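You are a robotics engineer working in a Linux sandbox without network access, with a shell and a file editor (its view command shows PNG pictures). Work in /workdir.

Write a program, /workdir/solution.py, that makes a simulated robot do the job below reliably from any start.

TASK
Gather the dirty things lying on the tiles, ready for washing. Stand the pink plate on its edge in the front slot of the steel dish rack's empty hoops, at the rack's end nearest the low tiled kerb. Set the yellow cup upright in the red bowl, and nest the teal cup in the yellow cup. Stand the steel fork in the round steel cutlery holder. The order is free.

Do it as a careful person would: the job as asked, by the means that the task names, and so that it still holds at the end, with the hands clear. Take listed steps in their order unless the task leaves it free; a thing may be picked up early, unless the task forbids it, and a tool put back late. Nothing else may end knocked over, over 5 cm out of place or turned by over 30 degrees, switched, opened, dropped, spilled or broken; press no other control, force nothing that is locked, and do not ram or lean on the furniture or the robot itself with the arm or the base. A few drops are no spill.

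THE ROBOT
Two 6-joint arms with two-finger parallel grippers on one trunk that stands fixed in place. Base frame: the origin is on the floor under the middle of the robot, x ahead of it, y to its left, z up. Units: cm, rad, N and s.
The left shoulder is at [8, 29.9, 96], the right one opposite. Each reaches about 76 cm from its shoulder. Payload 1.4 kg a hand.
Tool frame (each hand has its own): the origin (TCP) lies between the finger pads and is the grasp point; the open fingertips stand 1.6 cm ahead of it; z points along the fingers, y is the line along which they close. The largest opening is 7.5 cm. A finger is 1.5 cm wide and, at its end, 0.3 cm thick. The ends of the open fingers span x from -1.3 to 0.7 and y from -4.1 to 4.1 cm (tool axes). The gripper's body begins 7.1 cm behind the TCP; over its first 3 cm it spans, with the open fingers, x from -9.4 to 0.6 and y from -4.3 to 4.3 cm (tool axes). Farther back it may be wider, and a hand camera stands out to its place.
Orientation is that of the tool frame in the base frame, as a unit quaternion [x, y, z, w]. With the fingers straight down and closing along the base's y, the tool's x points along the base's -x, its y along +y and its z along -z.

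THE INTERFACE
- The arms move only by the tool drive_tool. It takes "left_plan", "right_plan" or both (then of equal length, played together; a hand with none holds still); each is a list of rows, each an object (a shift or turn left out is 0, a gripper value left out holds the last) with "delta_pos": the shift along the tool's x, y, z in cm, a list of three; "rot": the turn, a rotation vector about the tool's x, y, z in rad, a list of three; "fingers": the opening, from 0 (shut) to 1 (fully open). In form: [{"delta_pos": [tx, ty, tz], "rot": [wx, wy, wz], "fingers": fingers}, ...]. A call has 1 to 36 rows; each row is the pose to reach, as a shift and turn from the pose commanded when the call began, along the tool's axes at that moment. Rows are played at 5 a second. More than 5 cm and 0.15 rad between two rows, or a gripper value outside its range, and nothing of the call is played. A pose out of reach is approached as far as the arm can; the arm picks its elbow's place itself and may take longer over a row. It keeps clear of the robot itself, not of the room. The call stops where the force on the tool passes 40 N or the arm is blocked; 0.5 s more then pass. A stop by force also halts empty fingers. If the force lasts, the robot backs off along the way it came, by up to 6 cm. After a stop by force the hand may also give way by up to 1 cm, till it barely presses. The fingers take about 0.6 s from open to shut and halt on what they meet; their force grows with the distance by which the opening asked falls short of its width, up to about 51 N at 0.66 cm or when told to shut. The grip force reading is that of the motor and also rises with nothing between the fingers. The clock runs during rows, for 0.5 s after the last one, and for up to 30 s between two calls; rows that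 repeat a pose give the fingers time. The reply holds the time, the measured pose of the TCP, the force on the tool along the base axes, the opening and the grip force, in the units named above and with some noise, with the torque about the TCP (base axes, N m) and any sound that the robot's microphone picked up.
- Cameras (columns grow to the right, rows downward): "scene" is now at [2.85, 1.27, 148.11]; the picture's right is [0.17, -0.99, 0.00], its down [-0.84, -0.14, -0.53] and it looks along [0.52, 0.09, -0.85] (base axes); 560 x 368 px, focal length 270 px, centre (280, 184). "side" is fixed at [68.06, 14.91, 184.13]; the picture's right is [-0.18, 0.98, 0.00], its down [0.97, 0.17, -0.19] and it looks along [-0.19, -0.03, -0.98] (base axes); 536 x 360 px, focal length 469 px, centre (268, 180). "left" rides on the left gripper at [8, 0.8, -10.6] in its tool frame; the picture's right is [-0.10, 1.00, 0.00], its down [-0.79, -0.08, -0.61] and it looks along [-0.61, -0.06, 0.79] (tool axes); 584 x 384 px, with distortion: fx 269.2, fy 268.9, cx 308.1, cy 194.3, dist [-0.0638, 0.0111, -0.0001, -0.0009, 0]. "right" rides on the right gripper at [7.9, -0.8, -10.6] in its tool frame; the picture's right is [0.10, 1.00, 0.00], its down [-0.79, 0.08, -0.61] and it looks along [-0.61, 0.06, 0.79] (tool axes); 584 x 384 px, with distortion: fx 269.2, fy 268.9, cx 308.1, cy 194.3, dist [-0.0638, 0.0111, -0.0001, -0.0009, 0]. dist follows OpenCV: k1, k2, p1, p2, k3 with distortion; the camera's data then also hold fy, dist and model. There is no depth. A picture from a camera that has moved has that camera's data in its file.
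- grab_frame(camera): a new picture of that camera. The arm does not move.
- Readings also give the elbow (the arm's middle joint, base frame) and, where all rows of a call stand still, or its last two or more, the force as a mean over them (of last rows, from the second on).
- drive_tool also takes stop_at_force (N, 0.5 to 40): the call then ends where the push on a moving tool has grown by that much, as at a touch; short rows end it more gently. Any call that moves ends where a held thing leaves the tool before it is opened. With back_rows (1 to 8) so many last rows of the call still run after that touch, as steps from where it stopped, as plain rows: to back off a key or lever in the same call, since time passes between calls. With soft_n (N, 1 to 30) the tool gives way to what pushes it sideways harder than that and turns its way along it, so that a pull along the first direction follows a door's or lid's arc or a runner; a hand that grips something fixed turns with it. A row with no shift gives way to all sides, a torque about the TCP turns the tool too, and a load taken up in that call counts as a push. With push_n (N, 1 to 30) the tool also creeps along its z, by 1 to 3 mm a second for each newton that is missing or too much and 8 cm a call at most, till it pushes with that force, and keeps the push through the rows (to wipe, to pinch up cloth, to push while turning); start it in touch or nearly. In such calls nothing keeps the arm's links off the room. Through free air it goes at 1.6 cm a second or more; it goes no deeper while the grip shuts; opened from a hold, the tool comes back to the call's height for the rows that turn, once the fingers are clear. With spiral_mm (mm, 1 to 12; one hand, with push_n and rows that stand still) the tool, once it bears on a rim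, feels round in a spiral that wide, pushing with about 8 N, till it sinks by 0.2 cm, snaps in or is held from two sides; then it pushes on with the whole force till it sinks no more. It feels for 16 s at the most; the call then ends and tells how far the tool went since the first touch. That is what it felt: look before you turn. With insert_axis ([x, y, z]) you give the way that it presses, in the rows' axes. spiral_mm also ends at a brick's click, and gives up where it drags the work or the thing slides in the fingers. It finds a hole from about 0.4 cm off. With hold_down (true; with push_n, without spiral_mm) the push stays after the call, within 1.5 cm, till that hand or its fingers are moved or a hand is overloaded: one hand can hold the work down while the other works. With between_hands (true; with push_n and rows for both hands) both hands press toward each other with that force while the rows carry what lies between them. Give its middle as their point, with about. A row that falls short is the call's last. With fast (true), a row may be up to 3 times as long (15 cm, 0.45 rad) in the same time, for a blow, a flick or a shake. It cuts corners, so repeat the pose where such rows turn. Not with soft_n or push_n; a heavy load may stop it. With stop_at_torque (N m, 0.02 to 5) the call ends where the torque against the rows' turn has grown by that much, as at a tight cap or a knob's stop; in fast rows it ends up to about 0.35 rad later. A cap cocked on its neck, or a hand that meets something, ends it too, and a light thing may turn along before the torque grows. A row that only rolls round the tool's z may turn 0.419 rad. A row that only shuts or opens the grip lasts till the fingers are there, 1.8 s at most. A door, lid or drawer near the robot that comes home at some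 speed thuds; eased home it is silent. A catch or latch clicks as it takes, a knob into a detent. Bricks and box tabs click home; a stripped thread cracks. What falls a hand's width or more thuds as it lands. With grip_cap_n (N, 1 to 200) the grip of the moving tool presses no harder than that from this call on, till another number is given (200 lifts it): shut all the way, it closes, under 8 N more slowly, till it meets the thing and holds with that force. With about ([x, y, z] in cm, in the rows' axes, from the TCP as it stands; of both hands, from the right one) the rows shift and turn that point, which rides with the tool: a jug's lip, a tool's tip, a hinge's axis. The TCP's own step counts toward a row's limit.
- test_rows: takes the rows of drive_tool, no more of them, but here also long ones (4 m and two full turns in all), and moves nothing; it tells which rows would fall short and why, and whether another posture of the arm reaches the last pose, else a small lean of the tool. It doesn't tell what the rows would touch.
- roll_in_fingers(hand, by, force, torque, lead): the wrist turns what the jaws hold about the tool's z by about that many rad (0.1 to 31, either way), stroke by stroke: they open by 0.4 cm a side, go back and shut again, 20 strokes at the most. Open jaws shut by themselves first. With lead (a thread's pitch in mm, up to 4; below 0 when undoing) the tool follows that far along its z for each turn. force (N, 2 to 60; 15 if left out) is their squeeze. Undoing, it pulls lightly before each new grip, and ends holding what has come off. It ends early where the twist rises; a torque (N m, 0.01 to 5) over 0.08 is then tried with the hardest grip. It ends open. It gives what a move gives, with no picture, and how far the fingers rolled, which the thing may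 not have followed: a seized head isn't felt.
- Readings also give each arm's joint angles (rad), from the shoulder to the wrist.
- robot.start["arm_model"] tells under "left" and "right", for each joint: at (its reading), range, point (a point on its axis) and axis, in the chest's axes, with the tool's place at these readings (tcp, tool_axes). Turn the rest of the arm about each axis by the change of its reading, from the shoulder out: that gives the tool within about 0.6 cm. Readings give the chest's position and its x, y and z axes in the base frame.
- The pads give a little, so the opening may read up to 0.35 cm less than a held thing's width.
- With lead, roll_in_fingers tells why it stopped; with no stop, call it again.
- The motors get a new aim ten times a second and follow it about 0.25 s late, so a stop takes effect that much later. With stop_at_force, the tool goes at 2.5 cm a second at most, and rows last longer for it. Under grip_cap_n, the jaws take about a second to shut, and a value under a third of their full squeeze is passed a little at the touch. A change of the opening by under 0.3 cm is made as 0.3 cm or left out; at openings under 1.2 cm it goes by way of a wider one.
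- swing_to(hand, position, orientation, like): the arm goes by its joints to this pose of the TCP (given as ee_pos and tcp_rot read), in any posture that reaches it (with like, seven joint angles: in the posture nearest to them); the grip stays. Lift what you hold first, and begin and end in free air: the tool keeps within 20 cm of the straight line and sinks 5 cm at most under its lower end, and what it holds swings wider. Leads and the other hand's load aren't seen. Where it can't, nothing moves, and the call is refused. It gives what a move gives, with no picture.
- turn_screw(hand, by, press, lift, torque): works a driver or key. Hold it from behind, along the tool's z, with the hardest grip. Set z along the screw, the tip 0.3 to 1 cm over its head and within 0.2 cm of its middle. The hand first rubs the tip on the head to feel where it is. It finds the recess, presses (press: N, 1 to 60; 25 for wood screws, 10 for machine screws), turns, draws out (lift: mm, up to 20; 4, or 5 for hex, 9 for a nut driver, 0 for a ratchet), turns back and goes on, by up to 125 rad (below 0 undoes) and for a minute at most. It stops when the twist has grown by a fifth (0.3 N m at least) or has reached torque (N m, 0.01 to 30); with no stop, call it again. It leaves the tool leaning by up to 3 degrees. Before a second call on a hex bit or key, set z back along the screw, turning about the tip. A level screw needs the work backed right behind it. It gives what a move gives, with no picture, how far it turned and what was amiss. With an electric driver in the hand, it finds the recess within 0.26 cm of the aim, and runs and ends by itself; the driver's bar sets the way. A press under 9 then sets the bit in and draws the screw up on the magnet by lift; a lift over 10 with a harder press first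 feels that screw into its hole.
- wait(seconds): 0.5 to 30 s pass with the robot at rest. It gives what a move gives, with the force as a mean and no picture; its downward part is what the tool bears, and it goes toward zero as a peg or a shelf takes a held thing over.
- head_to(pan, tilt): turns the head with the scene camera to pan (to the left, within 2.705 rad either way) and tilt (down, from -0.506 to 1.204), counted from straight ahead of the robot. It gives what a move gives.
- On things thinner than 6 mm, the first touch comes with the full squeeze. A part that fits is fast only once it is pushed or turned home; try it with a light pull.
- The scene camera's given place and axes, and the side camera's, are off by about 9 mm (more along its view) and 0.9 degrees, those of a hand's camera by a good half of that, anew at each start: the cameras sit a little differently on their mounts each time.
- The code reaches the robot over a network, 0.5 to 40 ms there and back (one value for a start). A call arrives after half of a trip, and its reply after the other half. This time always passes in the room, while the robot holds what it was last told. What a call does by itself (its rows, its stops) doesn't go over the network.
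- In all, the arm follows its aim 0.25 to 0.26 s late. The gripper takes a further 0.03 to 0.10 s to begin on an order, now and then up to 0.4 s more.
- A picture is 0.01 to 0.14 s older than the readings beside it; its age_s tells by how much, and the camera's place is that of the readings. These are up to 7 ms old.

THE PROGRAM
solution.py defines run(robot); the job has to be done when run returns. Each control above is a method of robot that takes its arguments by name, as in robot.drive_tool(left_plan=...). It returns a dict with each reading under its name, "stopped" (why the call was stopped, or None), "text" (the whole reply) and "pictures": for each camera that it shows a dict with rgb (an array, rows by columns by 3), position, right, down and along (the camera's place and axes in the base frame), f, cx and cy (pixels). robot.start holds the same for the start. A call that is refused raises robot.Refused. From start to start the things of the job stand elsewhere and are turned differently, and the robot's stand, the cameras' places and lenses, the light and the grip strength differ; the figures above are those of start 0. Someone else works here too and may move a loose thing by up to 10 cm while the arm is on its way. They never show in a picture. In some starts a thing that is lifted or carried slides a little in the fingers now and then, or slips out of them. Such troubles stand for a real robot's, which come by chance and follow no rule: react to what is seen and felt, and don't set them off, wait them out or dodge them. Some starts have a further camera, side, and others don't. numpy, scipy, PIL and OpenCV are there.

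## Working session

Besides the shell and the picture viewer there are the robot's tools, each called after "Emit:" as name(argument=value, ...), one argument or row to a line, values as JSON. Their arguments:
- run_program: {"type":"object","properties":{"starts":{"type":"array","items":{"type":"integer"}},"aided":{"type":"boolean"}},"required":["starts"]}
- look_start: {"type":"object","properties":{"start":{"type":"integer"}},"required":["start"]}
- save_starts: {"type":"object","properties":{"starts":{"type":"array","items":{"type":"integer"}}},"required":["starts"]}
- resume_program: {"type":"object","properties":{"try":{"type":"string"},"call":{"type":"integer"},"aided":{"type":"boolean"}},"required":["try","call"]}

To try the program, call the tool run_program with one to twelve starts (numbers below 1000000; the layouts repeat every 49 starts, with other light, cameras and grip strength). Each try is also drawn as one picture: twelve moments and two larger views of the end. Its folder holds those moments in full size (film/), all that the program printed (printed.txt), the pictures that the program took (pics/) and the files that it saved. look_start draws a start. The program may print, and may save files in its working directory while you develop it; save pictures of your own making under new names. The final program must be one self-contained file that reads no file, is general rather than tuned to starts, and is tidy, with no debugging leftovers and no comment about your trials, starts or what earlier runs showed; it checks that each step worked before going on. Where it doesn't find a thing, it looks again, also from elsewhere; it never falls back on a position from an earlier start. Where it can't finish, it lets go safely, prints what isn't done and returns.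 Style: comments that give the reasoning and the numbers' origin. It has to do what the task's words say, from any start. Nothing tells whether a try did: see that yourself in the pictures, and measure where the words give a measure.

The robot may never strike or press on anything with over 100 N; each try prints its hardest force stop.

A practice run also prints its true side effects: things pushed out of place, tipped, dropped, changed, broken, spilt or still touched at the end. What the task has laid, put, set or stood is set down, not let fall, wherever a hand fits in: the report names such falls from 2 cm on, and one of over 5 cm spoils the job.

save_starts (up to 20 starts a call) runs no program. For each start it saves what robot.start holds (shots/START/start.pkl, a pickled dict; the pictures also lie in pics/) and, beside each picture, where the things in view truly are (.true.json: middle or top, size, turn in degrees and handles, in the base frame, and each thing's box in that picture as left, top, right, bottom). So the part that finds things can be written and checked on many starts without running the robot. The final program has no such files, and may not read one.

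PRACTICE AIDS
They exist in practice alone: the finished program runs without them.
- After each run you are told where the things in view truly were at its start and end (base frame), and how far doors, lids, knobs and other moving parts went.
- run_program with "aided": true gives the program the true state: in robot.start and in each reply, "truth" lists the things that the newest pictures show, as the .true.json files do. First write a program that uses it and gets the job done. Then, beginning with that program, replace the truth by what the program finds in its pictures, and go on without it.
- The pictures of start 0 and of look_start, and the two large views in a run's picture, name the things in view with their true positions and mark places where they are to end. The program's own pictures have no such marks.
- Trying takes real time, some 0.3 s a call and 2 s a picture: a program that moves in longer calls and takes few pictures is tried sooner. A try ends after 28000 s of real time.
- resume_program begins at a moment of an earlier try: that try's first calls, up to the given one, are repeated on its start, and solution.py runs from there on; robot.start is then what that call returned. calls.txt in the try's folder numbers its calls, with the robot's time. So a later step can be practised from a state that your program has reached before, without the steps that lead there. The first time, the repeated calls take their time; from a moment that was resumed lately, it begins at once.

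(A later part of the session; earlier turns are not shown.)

Emit:
run_program(
  starts=[99,100,101,103,104,107,108,110,111,116,117,120],
  aided=true,
)

```text
start 99: the program ran to its end; ended at 247 s after 120 calls; force stops 0; side effects: none; picture: runs/029_start99/film.png
truly, at the start (base frame, cm): pink plate middle [49.1, 15.3, 76.7], turned -1.0 degrees; left front plate slot top [75.4, 11.5, 84.5], turned -86.0 degrees; yellow cup middle [49.0, -10.8, 79.0], turned -73.0 degrees; dirty bowl top [24.5, 21.1, 76.0], turned 96.0 degrees; teal cup middle [38.6, -5.5, 79.0], turned 5.0 degrees; dirty cup top [49.0, -10.8, 75.6], turned -73.0 degrees; fork middle [24.9, -14.4, 76.1], turned 134.0 degrees; spoon holder top [47.0, -23.2, 75.4], turned 1.0 degrees; steel spoon holder middle [47.0, -23.2, 80.8], turned 1.0 degrees; red bowl middle [24.5, 21.1, 78.2], turned 96.0 degrees; steel wok turner middle [53.0, -49.5, 85.1], turned -153.0 degrees; big wash pot middle [44.5, -53.9, 81.3], turned -99.0 degrees; blue scouring sponge middle [62.0, -20.8, 75.9]; small white bowl middle [77.3, -14.0, 92.6], turned 15.0 degrees; mint green pan middle [76.0, -13.5, 88.8], turned 157.0 degrees
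truly, at the end (base frame, cm): pink plate middle [76.6, 11.2, 94.5], turned 113.0 degrees; left front plate slot top [75.4, 11.5, 84.5], turned -86.0 degrees; yellow cup middle [24.9, 21.5, 80.0], turned 46.0 degrees; dirty bowl top [24.5, 21.1, 76.0], turned 96.0 degrees; teal cup middle [24.9, 21.5, 84.5], turned 97.0 degrees; dirty cup top [24.9, 21.5, 76.6], turned 46.0 degrees; fork middle [48.2, -21.7, 83.3], turned -133.0 degrees; spoon holder top [47.1, -23.2, 75.4], turned 1.0 degrees; red bowl middle [24.5, 21.1, 78.2], turned 96.0 degrees; big wash pot middle [44.5, -53.9, 81.3], turned -99.0 degrees; steel wok turner middle [53.0, -49.5, 85.1], turned -153.0 degrees
All four things are in their places.

start 100: the program ran to its end; ended at 173 s after 109 calls; force stops 0; side effects: none; picture: runs/029_start100/film.png
truly, at the start (base frame, cm): pink plate middle [54.7, -17.8, 76.7], turned 102.0 degrees; left front plate slot top [83.0, -26.8, 84.5], turned -92.0 degrees; yellow cup middle [58.0, -39.1, 79.0], turned -92.0 degrees; dirty bowl top [32.0, -12.3, 76.0], turned -98.0 degrees; teal cup middle [48.1, -42.1, 79.0], turned 76.0 degrees; dirty cup top [58.0, -39.1, 75.6], turned -92.0 degrees; fork middle [30.3, -51.7, 76.1], turned 110.0 degrees; spoon holder top [50.8, -62.5, 75.4], turned -154.0 degrees; red bowl middle [32.0, -12.3, 78.2], turned -98.0 degrees; sponge middle [50.4, 56.2, 76.6]; steel spoon holder middle [50.8, -62.5, 80.8], turned -154.0 degrees
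truly, at the end (base frame, cm): pink plate middle [84.2, -27.0, 94.4], turned -112.0 degrees; left front plate slot top [83.0, -26.8, 84.5], turned -92.0 degrees; yellow cup middle [32.3, -12.2, 80.0], turned -121.0 degrees; dirty bowl top [32.0, -12.3, 76.0], turned -98.0 degrees; teal cup middle [32.3, -12.2, 84.5], turned 137.0 degrees; dirty cup top [32.3, -12.2, 76.6], turned -121.0 degrees; fork middle [52.6, -63.0, 83.3], turned 161.0 degrees; spoon holder top [50.9, -62.4, 75.4], turned -153.0 degrees; sponge middle [50.4, 56.2, 76.6]
All four things are in their places.

start 101: the program ran to its end; ended at 252 s after 127 calls; force stops 0; side effects: none; picture: runs/029_start101/film.png
truly, at the start (base frame, cm): pink plate middle [46.5, 23.5, 76.7], turned -85.0 degrees; left front plate slot top [76.5, 19.4, 84.5], turned -85.0 degrees; yellow cup middle [50.1, 5.5, 79.0], turned 1.0 degrees; dirty bowl top [26.9, 18.8, 76.0], turned -85.0 degrees; teal cup middle [39.3, 2.7, 79.0], turned 68.0 degrees; dirty cup top [50.1, 5.5, 75.6], turned 1.0 degrees; fork middle [28.1, -10.9, 76.1], turned 103.0 degrees; spoon holder top [48.3, -9.7, 75.4], turned 17.0 degrees; big wash pot middle [46.4, -46.4, 81.3], turned -98.0 degrees; steel wok turner middle [54.9, -41.8, 85.1], turned -152.0 degrees; steel spoon holder middle [48.3, -9.7, 80.8], turned 17.0 degrees; blue scouring sponge middle [63.5, -13.0, 75.9]; red bowl middle [26.9, 18.8, 78.2], turned -85.0 degrees
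truly, at the end (base frame, cm): pink plate middle [77.8, 19.4, 94.5], turned 120.0 degrees; left front plate slot top [76.5, 19.4, 84.5], turned -85.0 degrees; yellow cup middle [27.8, 19.5, 80.0], turned -68.0 degrees; dirty bowl top [26.9, 18.8, 76.0], turned -85.0 degrees; teal cup middle [27.8, 19.5, 84.5], turned 112.0 degrees; dirty cup top [27.8, 19.5, 76.6], turned -68.0 degrees; fork middle [48.9, -8.0, 83.3], turned -111.0 degrees; spoon holder top [48.3, -9.7, 75.4], turned 17.0 degrees; big wash pot middle [46.4, -46.4, 81.3], turned -98.0 degrees; red bowl middle [26.9, 18.8, 78.2], turned -85.0 degrees; steel wok turner middle [54.9, -41.8, 85.1], turned -152.0 degrees; white soap tub middle [48.8, -75.7, 107.6], turned 23.0 degrees
All four things are in their places.

start 103: the program ran to its end; ended at 217 s after 123 calls; force stops 0; side effects: none; picture: runs/029_start103/film.png
truly, at the start (base frame, cm): pink plate middle [44.3, 49.1, 76.7], turned -43.0 degrees; left front plate slot top [69.5, 66.0, 84.5], turned -43.0 degrees; yellow cup middle [62.2, 39.0, 79.0], turned -43.0 degrees; dirty bowl top [32.1, 30.7, 76.0], turned -141.0 degrees; teal cup middle [51.6, 33.8, 79.0], turned -136.0 degrees; dirty cup top [62.2, 39.0, 75.6], turned -43.0 degrees; fork middle [54.0, 12.1, 76.1], turned -97.0 degrees; spoon holder top [67.6, 25.3, 75.4], turned -10.0 degrees; red bowl middle [32.1, 30.7, 78.2], turned -141.0 degrees
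truly, at the end (base frame, cm): pink plate middle [70.4, 66.7, 94.4], turned -159.0 degrees; left front plate slot top [69.5, 66.0, 84.5], turned -43.0 degrees; yellow cup middle [32.5, 32.0, 80.0], turned 27.0 degrees; dirty bowl top [32.1, 30.7, 76.0], turned -141.0 degrees; teal cup middle [32.5, 32.0, 84.9], turned -118.0 degrees; dirty cup top [32.5, 32.0, 76.6], turned 27.0 degrees; fork middle [69.4, 25.8, 83.3], turned -173.0 degrees; spoon holder top [67.6, 25.4, 75.4], turned -9.0 degrees; red bowl middle [32.1, 30.7, 78.2], turned -141.0 degrees
All four things are in their places.

start 104: the program ran to its end; ended at 250 s after 136 calls; force stops 0; side effects: none; picture: runs/029_start104/film.png
truly, at the start (base frame, cm): pink plate middle [51.8, 13.0, 76.7], turned 86.0 degrees; left front plate slot top [79.2, 7.8, 84.5], turned -93.0 degrees; yellow cup middle [53.9, -4.0, 79.0], turned -93.0 degrees; dirty bowl top [28.9, 18.6, 76.0], turned 11.0 degrees; teal cup middle [34.7, 1.8, 79.0], turned 168.0 degrees; dirty cup top [53.9, -4.0, 75.6], turned -93.0 degrees; fork middle [27.2, -22.8, 76.1], turned 106.0 degrees; spoon holder top [46.9, -27.7, 75.4], turned -174.0 degrees; red bowl middle [28.9, 18.6, 78.2], turned 11.0 degrees; steel spoon holder middle [46.9, -27.7, 80.8], turned -174.0 degrees
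truly, at the end (base frame, cm): pink plate middle [80.5, 7.5, 94.5], turned -102.0 degrees; left front plate slot top [79.2, 7.8, 84.5], turned -93.0 degrees; yellow cup middle [28.8, 19.2, 80.0], turned -76.0 degrees; dirty bowl top [28.9, 18.6, 76.0], turned 11.0 degrees; teal cup middle [28.8, 19.2, 84.9], turned -135.0 degrees; dirty cup top [28.8, 19.2, 76.6], turned -76.0 degrees; fork middle [48.2, -29.1, 83.3], turned 137.0 degrees; spoon holder top [47.0, -27.7, 75.4], turned -174.0 degrees; big wash pot middle [39.7, -52.8, 81.3], turned -106.0 degrees; steel wok turner middle [48.8, -49.6, 85.1], turned -161.0 degrees; steel spoon holder middle [47.0, -27.7, 80.8], turned -174.0 degrees; red bowl middle [28.9, 18.6, 78.2], turned 11.0 degrees; white soap tub middle [37.8, -82.2, 107.6], turned 15.0 degrees
truly, parts that move: blue tap lever turns from 0 (shut) to 90 (open) degrees: 0 at the start, 0 to 0 on the way, 0 at the end
pink plate: the pink plate is not where it was
All four things are in their places.

start 107: the program ran to its end; ended at 205 s after 112 calls; force stops 0; side effects: none; picture: runs/029_start107/film.png
truly, at the start (base frame, cm): pink plate middle [55.3, 28.4, 76.7], turned -6.0 degrees; left front plate slot top [82.1, 23.1, 84.5], turned -83.0 degrees; yellow cup middle [59.2, 7.1, 79.0], turned -83.0 degrees; dirty bowl top [32.2, 24.4, 76.0], turned -89.0 degrees; teal cup middle [46.0, 1.1, 79.0], turned 94.0 degrees; dirty cup top [59.2, 7.1, 75.6], turned -83.0 degrees; fork middle [34.9, 0.9, 76.1], turned -92.0 degrees; spoon holder top [55.4, -13.4, 75.4], turned 166.0 degrees; big wash pot middle [53.9, -43.5, 81.3], turned -96.0 degrees; steel wok turner middle [62.2, -38.7, 85.1],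 turned -151.0 degrees; steel spoon holder middle [55.4, -13.4, 80.8], turned 166.0 degrees; red bowl middle [32.2, 24.4, 78.2], turned -89.0 degrees; blue scouring sponge middle [70.0, -9.7, 75.9]; blue tap lever middle [45.8, -55.4, 120.2], turned to 0.0 degrees (shut 0.0, open 90.0)
truly, at the end (base frame, cm): pink plate middle [83.3, 23.1, 94.4], turned 122.0 degrees; left front plate slot top [82.1, 23.1, 84.5], turned -83.0 degrees; yellow cup middle [32.7, 25.7, 80.0], turned 9.0 degrees; dirty bowl top [32.2, 24.4, 76.0], turned -89.0 degrees; teal cup middle [32.7, 25.7, 84.5], turned 112.0 degrees; dirty cup top [32.7, 25.7, 76.6], turned 9.0 degrees; fork middle [57.3, -13.9, 83.3], turned 163.0 degrees; spoon holder top [55.5, -13.4, 75.4], turned 166.0 degrees; red bowl middle [32.2, 24.4, 78.2], turned -89.0 degrees
truly, parts that move: blue tap lever turns from 0 (shut) to 90 (open) degrees: 0 at the start, 0 to 0 on the way, 0 at the end
All four things are in their places.

start 108: the program ran to its end; ended at 230 s after 123 calls; force stops 0; side effects: none; picture: runs/029_start108/film.png
truly, at the start (base frame, cm): pink plate middle [52.2, 35.1, 76.7], turned 42.0 degrees; left front plate slot top [75.1, 49.8, 84.5], turned -46.0 degrees; yellow cup middle [63.6, 19.1, 79.0], turned -31.0 degrees; dirty bowl top [28.0, 23.0, 76.0], turned 132.0 degrees; teal cup middle [54.1, 11.8, 79.0], turned -121.0 degrees; dirty cup top [63.6, 19.1, 75.6], turned -31.0 degrees; fork middle [42.6, 7.0, 76.1], turned -45.0 degrees; spoon holder top [70.6, 10.4, 75.4], turned -46.0 degrees; red bowl middle [28.0, 23.0, 78.2], turned 132.0 degrees
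truly, at the end (base frame, cm): pink plate middle [76.1, 50.5, 94.5], turned -36.0 degrees; left front plate slot top [75.1, 49.8, 84.5], turned -46.0 degrees; yellow cup middle [27.5, 23.6, 80.0], turned -106.0 degrees; dirty bowl top [28.0, 23.0, 76.0], turned 132.0 degrees; teal cup middle [27.5, 23.6, 84.5], turned -106.0 degrees; dirty cup top [27.5, 23.6, 76.6], turned -106.0 degrees; fork middle [72.3, 9.9, 83.3], turned 168.0 degrees; spoon holder top [70.6, 10.4, 75.4], turned -45.0 degrees; red bowl middle [28.0, 23.0, 78.2], turned 132.0 degrees
All four things are in their places.

start 110: the program ran to its end; ended at 324 s after 164 calls; force stops 0; side effects: none; picture: runs/029_start110/film.png
truly, at the start (base frame, cm): pink plate middle [44.6, 38.9, 76.7], turned -45.0 degrees; yellow cup middle [60.8, 25.8, 79.0], turned -49.0 degrees; dirty bowl top [32.4, 21.3, 76.0], turned 137.0 degrees; teal cup middle [51.1, 20.0, 79.0], turned 149.0 degrees; dirty cup top [60.8, 25.8, 75.6], turned -49.0 degrees; fork middle [59.7, -0.6, 76.1], turned -150.0 degrees; spoon holder top [66.6, 15.7, 75.4], turned -45.0 degrees; red bowl middle [32.4, 21.3, 78.2], turned 137.0 degrees
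truly, at the end (base frame, cm): pink plate middle [71.2, 55.8, 94.5], turned -104.0 degrees; left front plate slot top [70.2, 55.1, 84.5], turned -45.0 degrees; yellow cup middle [32.9, 21.7, 80.0], turned -105.0 degrees; dirty bowl top [32.4, 21.3, 76.0], turned 137.0 degrees; teal cup middle [32.9, 21.7, 84.5], turned 153.0 degrees; dirty cup top [32.9, 21.7, 76.6], turned -105.0 degrees; fork middle [68.4, 15.2, 83.3], turned 163.0 degrees; spoon holder top [66.6, 15.8, 75.4], turned -44.0 degrees; red bowl middle [32.4, 21.3, 78.2], turned 137.0 degrees
All four things are in their places.

start 111: the program ran to its end; ended at 299 s after 159 calls; force stops 0; side effects: none; picture: runs/029_start111/film.png
truly, at the start (base frame, cm): pink plate middle [49.6, 22.7, 76.7], turned 36.0 degrees; left front plate slot top [76.1, 34.3, 84.5], turned -52.0 degrees; yellow cup middle [65.0, 8.7, 79.0], turned -52.0 degrees; dirty bowl top [32.0, 8.5, 76.0], turned -38.0 degrees; teal cup middle [52.1, -2.5, 79.0], turned -35.0 degrees; dirty cup top [65.0, 8.7, 75.6], turned -52.0 degrees; fork middle [51.1, -13.6, 76.1], turned -54.0 degrees; spoon holder top [72.9, -11.6, 75.4], turned -163.0 degrees; red bowl middle [32.0, 8.5, 78.2], turned -38.0 degrees; steel spoon holder middle [72.9, -11.6, 80.8], turned -163.0 degrees; flat grinding stone middle [78.3, 39.1, 76.5], turned -52.0 degrees
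truly, at the end (base frame, cm): pink plate middle [77.2, 34.9, 94.4], turned -41.0 degrees; left front plate slot top [76.1, 34.3, 84.5], turned -52.0 degrees; yellow cup middle [31.8, 8.6, 80.0], turned -98.0 degrees; dirty bowl top [32.0, 8.5, 76.0], turned -38.0 degrees; teal cup middle [31.8, 8.6, 85.0], turned 120.0 degrees; dirty cup top [31.8, 8.6, 76.6], turned -98.0 degrees; fork middle [74.7, -10.9, 83.3], turned -165.0 degrees; spoon holder top [73.0, -11.5, 75.4], turned -163.0 degrees; red bowl middle [32.0, 8.5, 78.2], turned -38.0 degrees
teal cup: the right arm was stopped: stopped in row 5 (right hand): the held thing left the tool; the commanded pose is now the measured one
All four things are in their places.

start 116: the program ran to its end; ended at 242 s after 133 calls; force stops 0; side effects: none; picture: runs/029_start116/film.png
truly, at the start (base frame, cm): pink plate middle [45.1, 35.9, 76.7], turned 60.0 degrees; left front plate slot top [66.2, 52.6, 84.5], turned -38.0 degrees; yellow cup middle [58.4, 20.4, 79.0], turned 152.0 degrees; dirty bowl top [30.7, 16.3, 76.0], turned 41.0 degrees; teal cup middle [51.6, 12.4, 79.0], turned -39.0 degrees; dirty cup top [58.4, 20.4, 75.6], turned 152.0 degrees; fork middle [51.5, -1.7, 76.1], turned 166.0 degrees; spoon holder top [67.7, 13.9, 75.4], turned -30.0 degrees; red bowl middle [30.7, 16.3, 78.2], turned 41.0 degrees
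truly, at the end (base frame, cm): pink plate middle [67.2, 53.3, 94.5], turned -19.0 degrees; left front plate slot top [66.2, 52.6, 84.5], turned -38.0 degrees; yellow cup middle [30.0, 17.3, 80.0], turned 37.0 degrees; dirty bowl top [30.7, 16.3, 76.0], turned 41.0 degrees; teal cup middle [30.0, 17.3, 84.5], turned -40.0 degrees; dirty cup top [30.0, 17.3, 76.6], turned 37.0 degrees; fork middle [69.5, 13.7, 83.3], turned 171.0 degrees; spoon holder top [67.7, 13.9, 75.4], turned -29.0 degrees
All four things are in their places.

start 117: the program ran to its end; ended at 219 s after 121 calls; force stops 0; side effects: none; picture: runs/029_start117/film.png
truly, at the start (base frame, cm): pink plate middle [51.8, 20.0, 76.7], turned 83.0 degrees; left front plate slot top [78.3, 13.9, 84.5], turned -90.0 degrees; yellow cup middle [53.8, 0.6, 79.0], turned -90.0 degrees; dirty bowl top [28.1, 9.4, 76.0], turned 86.0 degrees; teal cup middle [42.8, 0.2, 79.0], turned 168.0 degrees; dirty cup top [53.8, 0.6, 75.6], turned -90.0 degrees; fork middle [34.3, -19.3, 76.1], turned 114.0 degrees; spoon holder top [48.4, -13.6, 75.4], turned 100.0 degrees; steel wok turner middle [51.6, -45.2, 85.1], turned -157.0 degrees; steel spoon holder middle [48.4, -13.6, 80.8], turned 100.0 degrees; big wash pot middle [42.8, -49.1, 81.3], turned -103.0 degrees; blue scouring sponge middle [62.6, -17.3, 75.9]; red bowl middle [28.1, 9.4, 78.2], turned 86.0 degrees; small white bowl middle [78.3, -11.6, 92.6], turned 11.0 degrees; mint green pan middle [77.1, -11.0, 88.8], turned 153.0 degrees
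truly, at the end (base frame, cm): pink plate middle [79.5, 13.7, 94.5], turned -68.0 degrees; left front plate slot top [78.3, 13.9, 84.5], turned -90.0 degrees; yellow cup middle [28.2, 9.8, 80.0], turned -7.0 degrees; dirty bowl top [28.1, 9.5, 76.0], turned 86.0 degrees; teal cup middle [28.2, 9.8, 84.9], turned 154.0 degrees; dirty cup top [28.2, 9.8, 76.6], turned -7.0 degrees; fork middle [50.4, -13.7, 83.4], turned 162.0 degrees; spoon holder top [48.4, -13.6, 75.4], turned 100.0 degrees; big wash pot middle [42.8, -49.1, 81.3], turned -103.0 degrees; steel wok turner middle [51.6, -45.2, 85.1], turned -157.0 degrees
All four things are in their places.

start 120: the program ran to its end; ended at 216 s after 123 calls; force stops 0; side effects: none; picture: runs/029_start120/film.png
truly, at the start (base frame, cm): pink plate middle [48.0, 26.9, 76.7], turned -85.0 degrees; left front plate slot top [78.1, 22.9, 84.5], turned -85.0 degrees; yellow cup middle [54.8, 7.4, 79.0], turned -85.0 degrees; dirty bowl top [28.4, 22.0, 76.0], turned -85.0 degrees; teal cup middle [41.8, 7.9, 79.0], turned -69.0 degrees; dirty cup top [54.8, 7.4, 75.6], turned -85.0 degrees; fork middle [27.9, -4.3, 76.1], turned 138.0 degrees; spoon holder top [50.3, -6.6, 75.4], turned -23.0 degrees; big wash pot middle [48.2, -43.0, 81.3], turned -98.0 degrees; steel wok turner middle [56.7, -38.4, 85.1], turned -152.0 degrees; red bowl middle [28.4, 22.0, 78.2], turned -85.0 degrees; steel spoon holder middle [50.3, -6.6, 80.8], turned -23.0 degrees; blue scouring sponge middle [65.1, -9.6, 75.9]
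truly, at the end (base frame, cm): pink plate middle [79.3, 22.9, 94.5], turned 125.0 degrees; left front plate slot top [78.1, 22.9, 84.5], turned -85.0 degrees; yellow cup middle [29.0, 22.8, 80.0], turned 11.0 degrees; dirty bowl top [28.4, 22.0, 76.0], turned -85.0 degrees; teal cup middle [29.0, 22.8, 84.9], turned -23.0 degrees; dirty cup top [29.0, 22.8, 76.6], turned 11.0 degrees; fork middle [52.3, -6.6, 83.4], turned 171.0 degrees; spoon holder top [50.4, -6.6, 75.4], turned -23.0 degrees; red bowl middle [28.4, 22.0, 78.2], turned -85.0 degrees; big wash pot middle [48.2, -43.0, 81.3], turned -98.0 degrees; white soap tub middle [50.8, -72.3, 107.6], turned 23.0 degrees
All four things are in their places.
```

```bash
cd /workdir && cp -r src src_v29 && for d in runs/0{19,21,26,29}_*; do echo -n "$(basename $d) "; grep "TRUE pink plate" $d/log.txt | tail -1 | cut -c22-100; echo; done | grep tilt; awk '/>tip_up/{f=1} f{print}' runs/029_start117/log.txt | head -12 | cut -c1-170; grep -B12 ">tip_up" runs/029_start117/log.txt | cut -c1-170
```

```text
019_start115  [ 2.13 -1.43 94.6 ] tilt 72 yaw -151 [82.2, 106.9] 
019_start129  [ 1.87 -0.1  94.4 ] tilt 69 yaw -146 [81.9, 107.0] 
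019_start61  [-0.61 -1.38 94.5 ] tilt 70 yaw -189 [83.3, 105.7] 
019_start8  [ 1.02 -1.5  94.4 ] tilt 70 yaw 119 [80.0, 108.8] 
019_start83  [ 3.29 -1.65 94.6 ] tilt 70 yaw -75 [80.1, 109.0] 
019_start88  [ 0.15  1.65 95.2 ] tilt 92 yaw 92 [81.0, 109.5] 
021_start34  [ 0.68  0.22 94.4 ] tilt 69 yaw -78 [80.6, 108.2] 
021_start36  [ 2.16 -1.02 94.4 ] tilt 70 yaw 92 [83.3, 105.5] 
021_start39  [-0.66 -0.05 95.2 ] tilt 91 yaw 90 [84.1, 106.4] 
021_start7  [-0.09 -1.64 95.1 ] tilt 88 yaw -96 [84.1, 106.0] 
021_start83  [ 3.29 -1.65 94.6 ] tilt 70 yaw -75 [80.1, 109.0] 
021_start88  [ 0.44  1.69 94.4 ] tilt 71 yaw 69 [79.8, 109.1] 
026_start115  [ 2.27 -1.29 94.4 ] tilt 70 yaw -111 [79.8, 109.0] 
026_start15  [ 1.04 -1.46 94.4 ] tilt 69 yaw 114 [79.9, 109.0] 
026_start16  [ 0.02 -0.73 94.4 ] tilt 69 yaw 101 [80.6, 108.2] 
026_start17  [ 1.67 -2.33 94.4 ] tilt 70 yaw -112 [79.8, 109.0] 
026_start34  [-0.04 -0.03 95.1 ] tilt 90 yaw -95 [80.9, 109.3] 
026_start83  [ 3.22 -1.58 94.4 ] tilt 69 yaw -79 [80.6, 108.2] 
029_start100  [ 0.22  0.15 94.4 ] tilt 70 yaw -110 [79.8, 109.0] 
029_start101  [ 2.32 -0.31 94.5 ] tilt 69 yaw 115 [79.9, 109.0] 
029_start103  [ 2.29 -0.63 94.4 ] tilt 70 yaw -206 [82.2, 106.6] 
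029_start104  [ 0.52 -0.58 94.5 ] tilt 70 yaw -98 [80.6, 108.3] 
029_start107  [ 0.38 -0.72 94.4 ] tilt 69 yaw 115 [79.9, 108.9] 
029_start108  [ 0.7  -0.94 94.5 ] tilt 69 yaw -80 [80.8, 108.1] 
029_start110  [ 0.35 -0.44 94.5 ] tilt 72 yaw -150 [82.2, 106.8] 
029_start111  [ 0.08 -0.68 94.4 ] tilt 69 yaw -80 [80.8, 108.1] 
029_start116  [ 0.91 -1.29 94.5 ] tilt 73 yaw -71 [79.8, 109.3] 
029_start117  [ 1.43  0.52 94.5 ] tilt 71 yaw -69 [79.9, 109.1] 
029_start120  [ 0.17 -0.09 94.5 ] tilt 69 yaw 120 [80.1, 108.8] 
029_start99  [ 0.49 -2.01 94.5 ] tilt 73 yaw 108 [79.7, 109.3] 
>tip_up left  
   t=151.2 left 5 rows at [ -6.04   3.2  103.41] err [ 0.17 -0.16  0.07] 1.0 deg F [-11.3   1.1  -3.3] gap 4.47 0.1 slack 0.40  
   t=152.7 left 4 rows at [ -4.44   3.35 104.78] err [ 0.12 -0.   -0.02] 0.2 deg F [-16.7   1.9  -4. ] gap 4.47 0.4 slack 0.32  
   t=153.8 left 3 rows at [ -2.96   3.36 106.02] err [-0.05  0.01  0.37] 0.6 deg F [ 5.5 -0.6  2.7] gap 4.47 0.0 slack 0.26  
   t=154.9 left 3 rows at [ -1.16   3.49 106.17] err [0.09 0.15 0.08] 0.3 deg F [-0.6 -1.2  0.4] gap 4.47 0.1 slack 0.17  
   t=155.8 left 1 rows at [ -1.16   3.31 105.96] err [ 0.1  -0.04 -0.13] 0.2 deg F [ 2.  -0.4  0.9] gap 4.47 0.1 slack 0.16  
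>back_out
   t=157.5 left 6 rows at [ -6.3    5.19 106.23] err [ 0.18 -0.06 -1.69] 1.8 deg F [ 9.4 -2.5  1.9] gap 4.47 0.0 slack 0.44  
   t=158.4 left 2 rows at [ -6.47   5.24 107.57] err [ 0.01 -0.01 -0.34] 0.3 deg F [ 1.6 -0.1 -1.7] gap 4.47 0.1 slack 0.45  
>survey
   t=166.0 left 32 rows at [-65.23  35.9  102.11] err [ 0.07  0.08 -0.05] 0.2 deg F [ 0.  -1.2 -0.9] gap 4.47 0.2 slack 0.09  
      TRUE pink plate [ 1.43  0.52 94.5 ] tilt 71 yaw -69 [79.9, 109.1] 
     held [-0.61 -0.94  9.34] [-0.01 -0.92 -0.4 ] [-0.01  0.4  -0.92]
   t=138.7 left 2 rows at [-11.     3.18 112.62] err [-0.07 -0.25 -0.21] 0.3 deg F [-14.3   2.5  -7.7] gap 0.47 53.5 slack 0.30  
   t=140.5 left 6 rows at [ -9.87   3.49 108.86] err [-0.11  0.06  0.52] 0.4 deg F [-6.7  0.3 -2.4] gap 0.47 54.4 slack 0.37  
   t=141.2 left 1 rows at [ -9.65   3.48 107.87] err [ 0.1   0.05 -0.47] 0.2 deg F [ 3.3 -0.7  1.7] gap 0.47 54.1 slack 0.39  
   t=141.9 left 1 rows at [ -9.69   3.45 107.85] err [ 0.07  0.02 -0.49] 0.3 deg F [-7.1  1.1 -5.2] gap 0.47 53.9 slack 0.39  
   t=142.7 left 1 rows at [ -9.72   3.37 107.99] err [ 0.04 -0.07 -0.34] 0.2 deg F [-0.3  0.3 -1.7] gap 0.47 53.9 slack 0.39  
   t=144.4 left 6 rows at [ -8.63   3.38 105.37] err [-0.05 -0.05  1.53] 1.0 deg F [-2.7 -0.4  0.3] gap 0.47 53.7 slack 0.43  
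   t=145.3 left 2 rows at [ -8.54   3.42 103.77] err [ 0.04 -0.01 -0.07] 0.5 deg F [-2.  -0.3  0.1] gap 0.47 53.7 slack 0.45  
   t=146.6 left 4 rows at [ -7.81   3.35 101.42] err [ 0.13 -0.08  0.38] 0.3 deg F [ 1.6 -0.5  0.8] gap 0.47 53.8 slack 0.46  
   t=147.7 fingers 2.0 -> 1.97 0.1 [ -7.79   3.44 101.41] F [-4.3  0.2 -0.2]  
>let_go left 
   t=149.7 fingers 4.5 -> 4.47 0.3 [ -7.86   3.36 101.48] F [-0.1 -0.3  0.7]  
>tip_up left  
```

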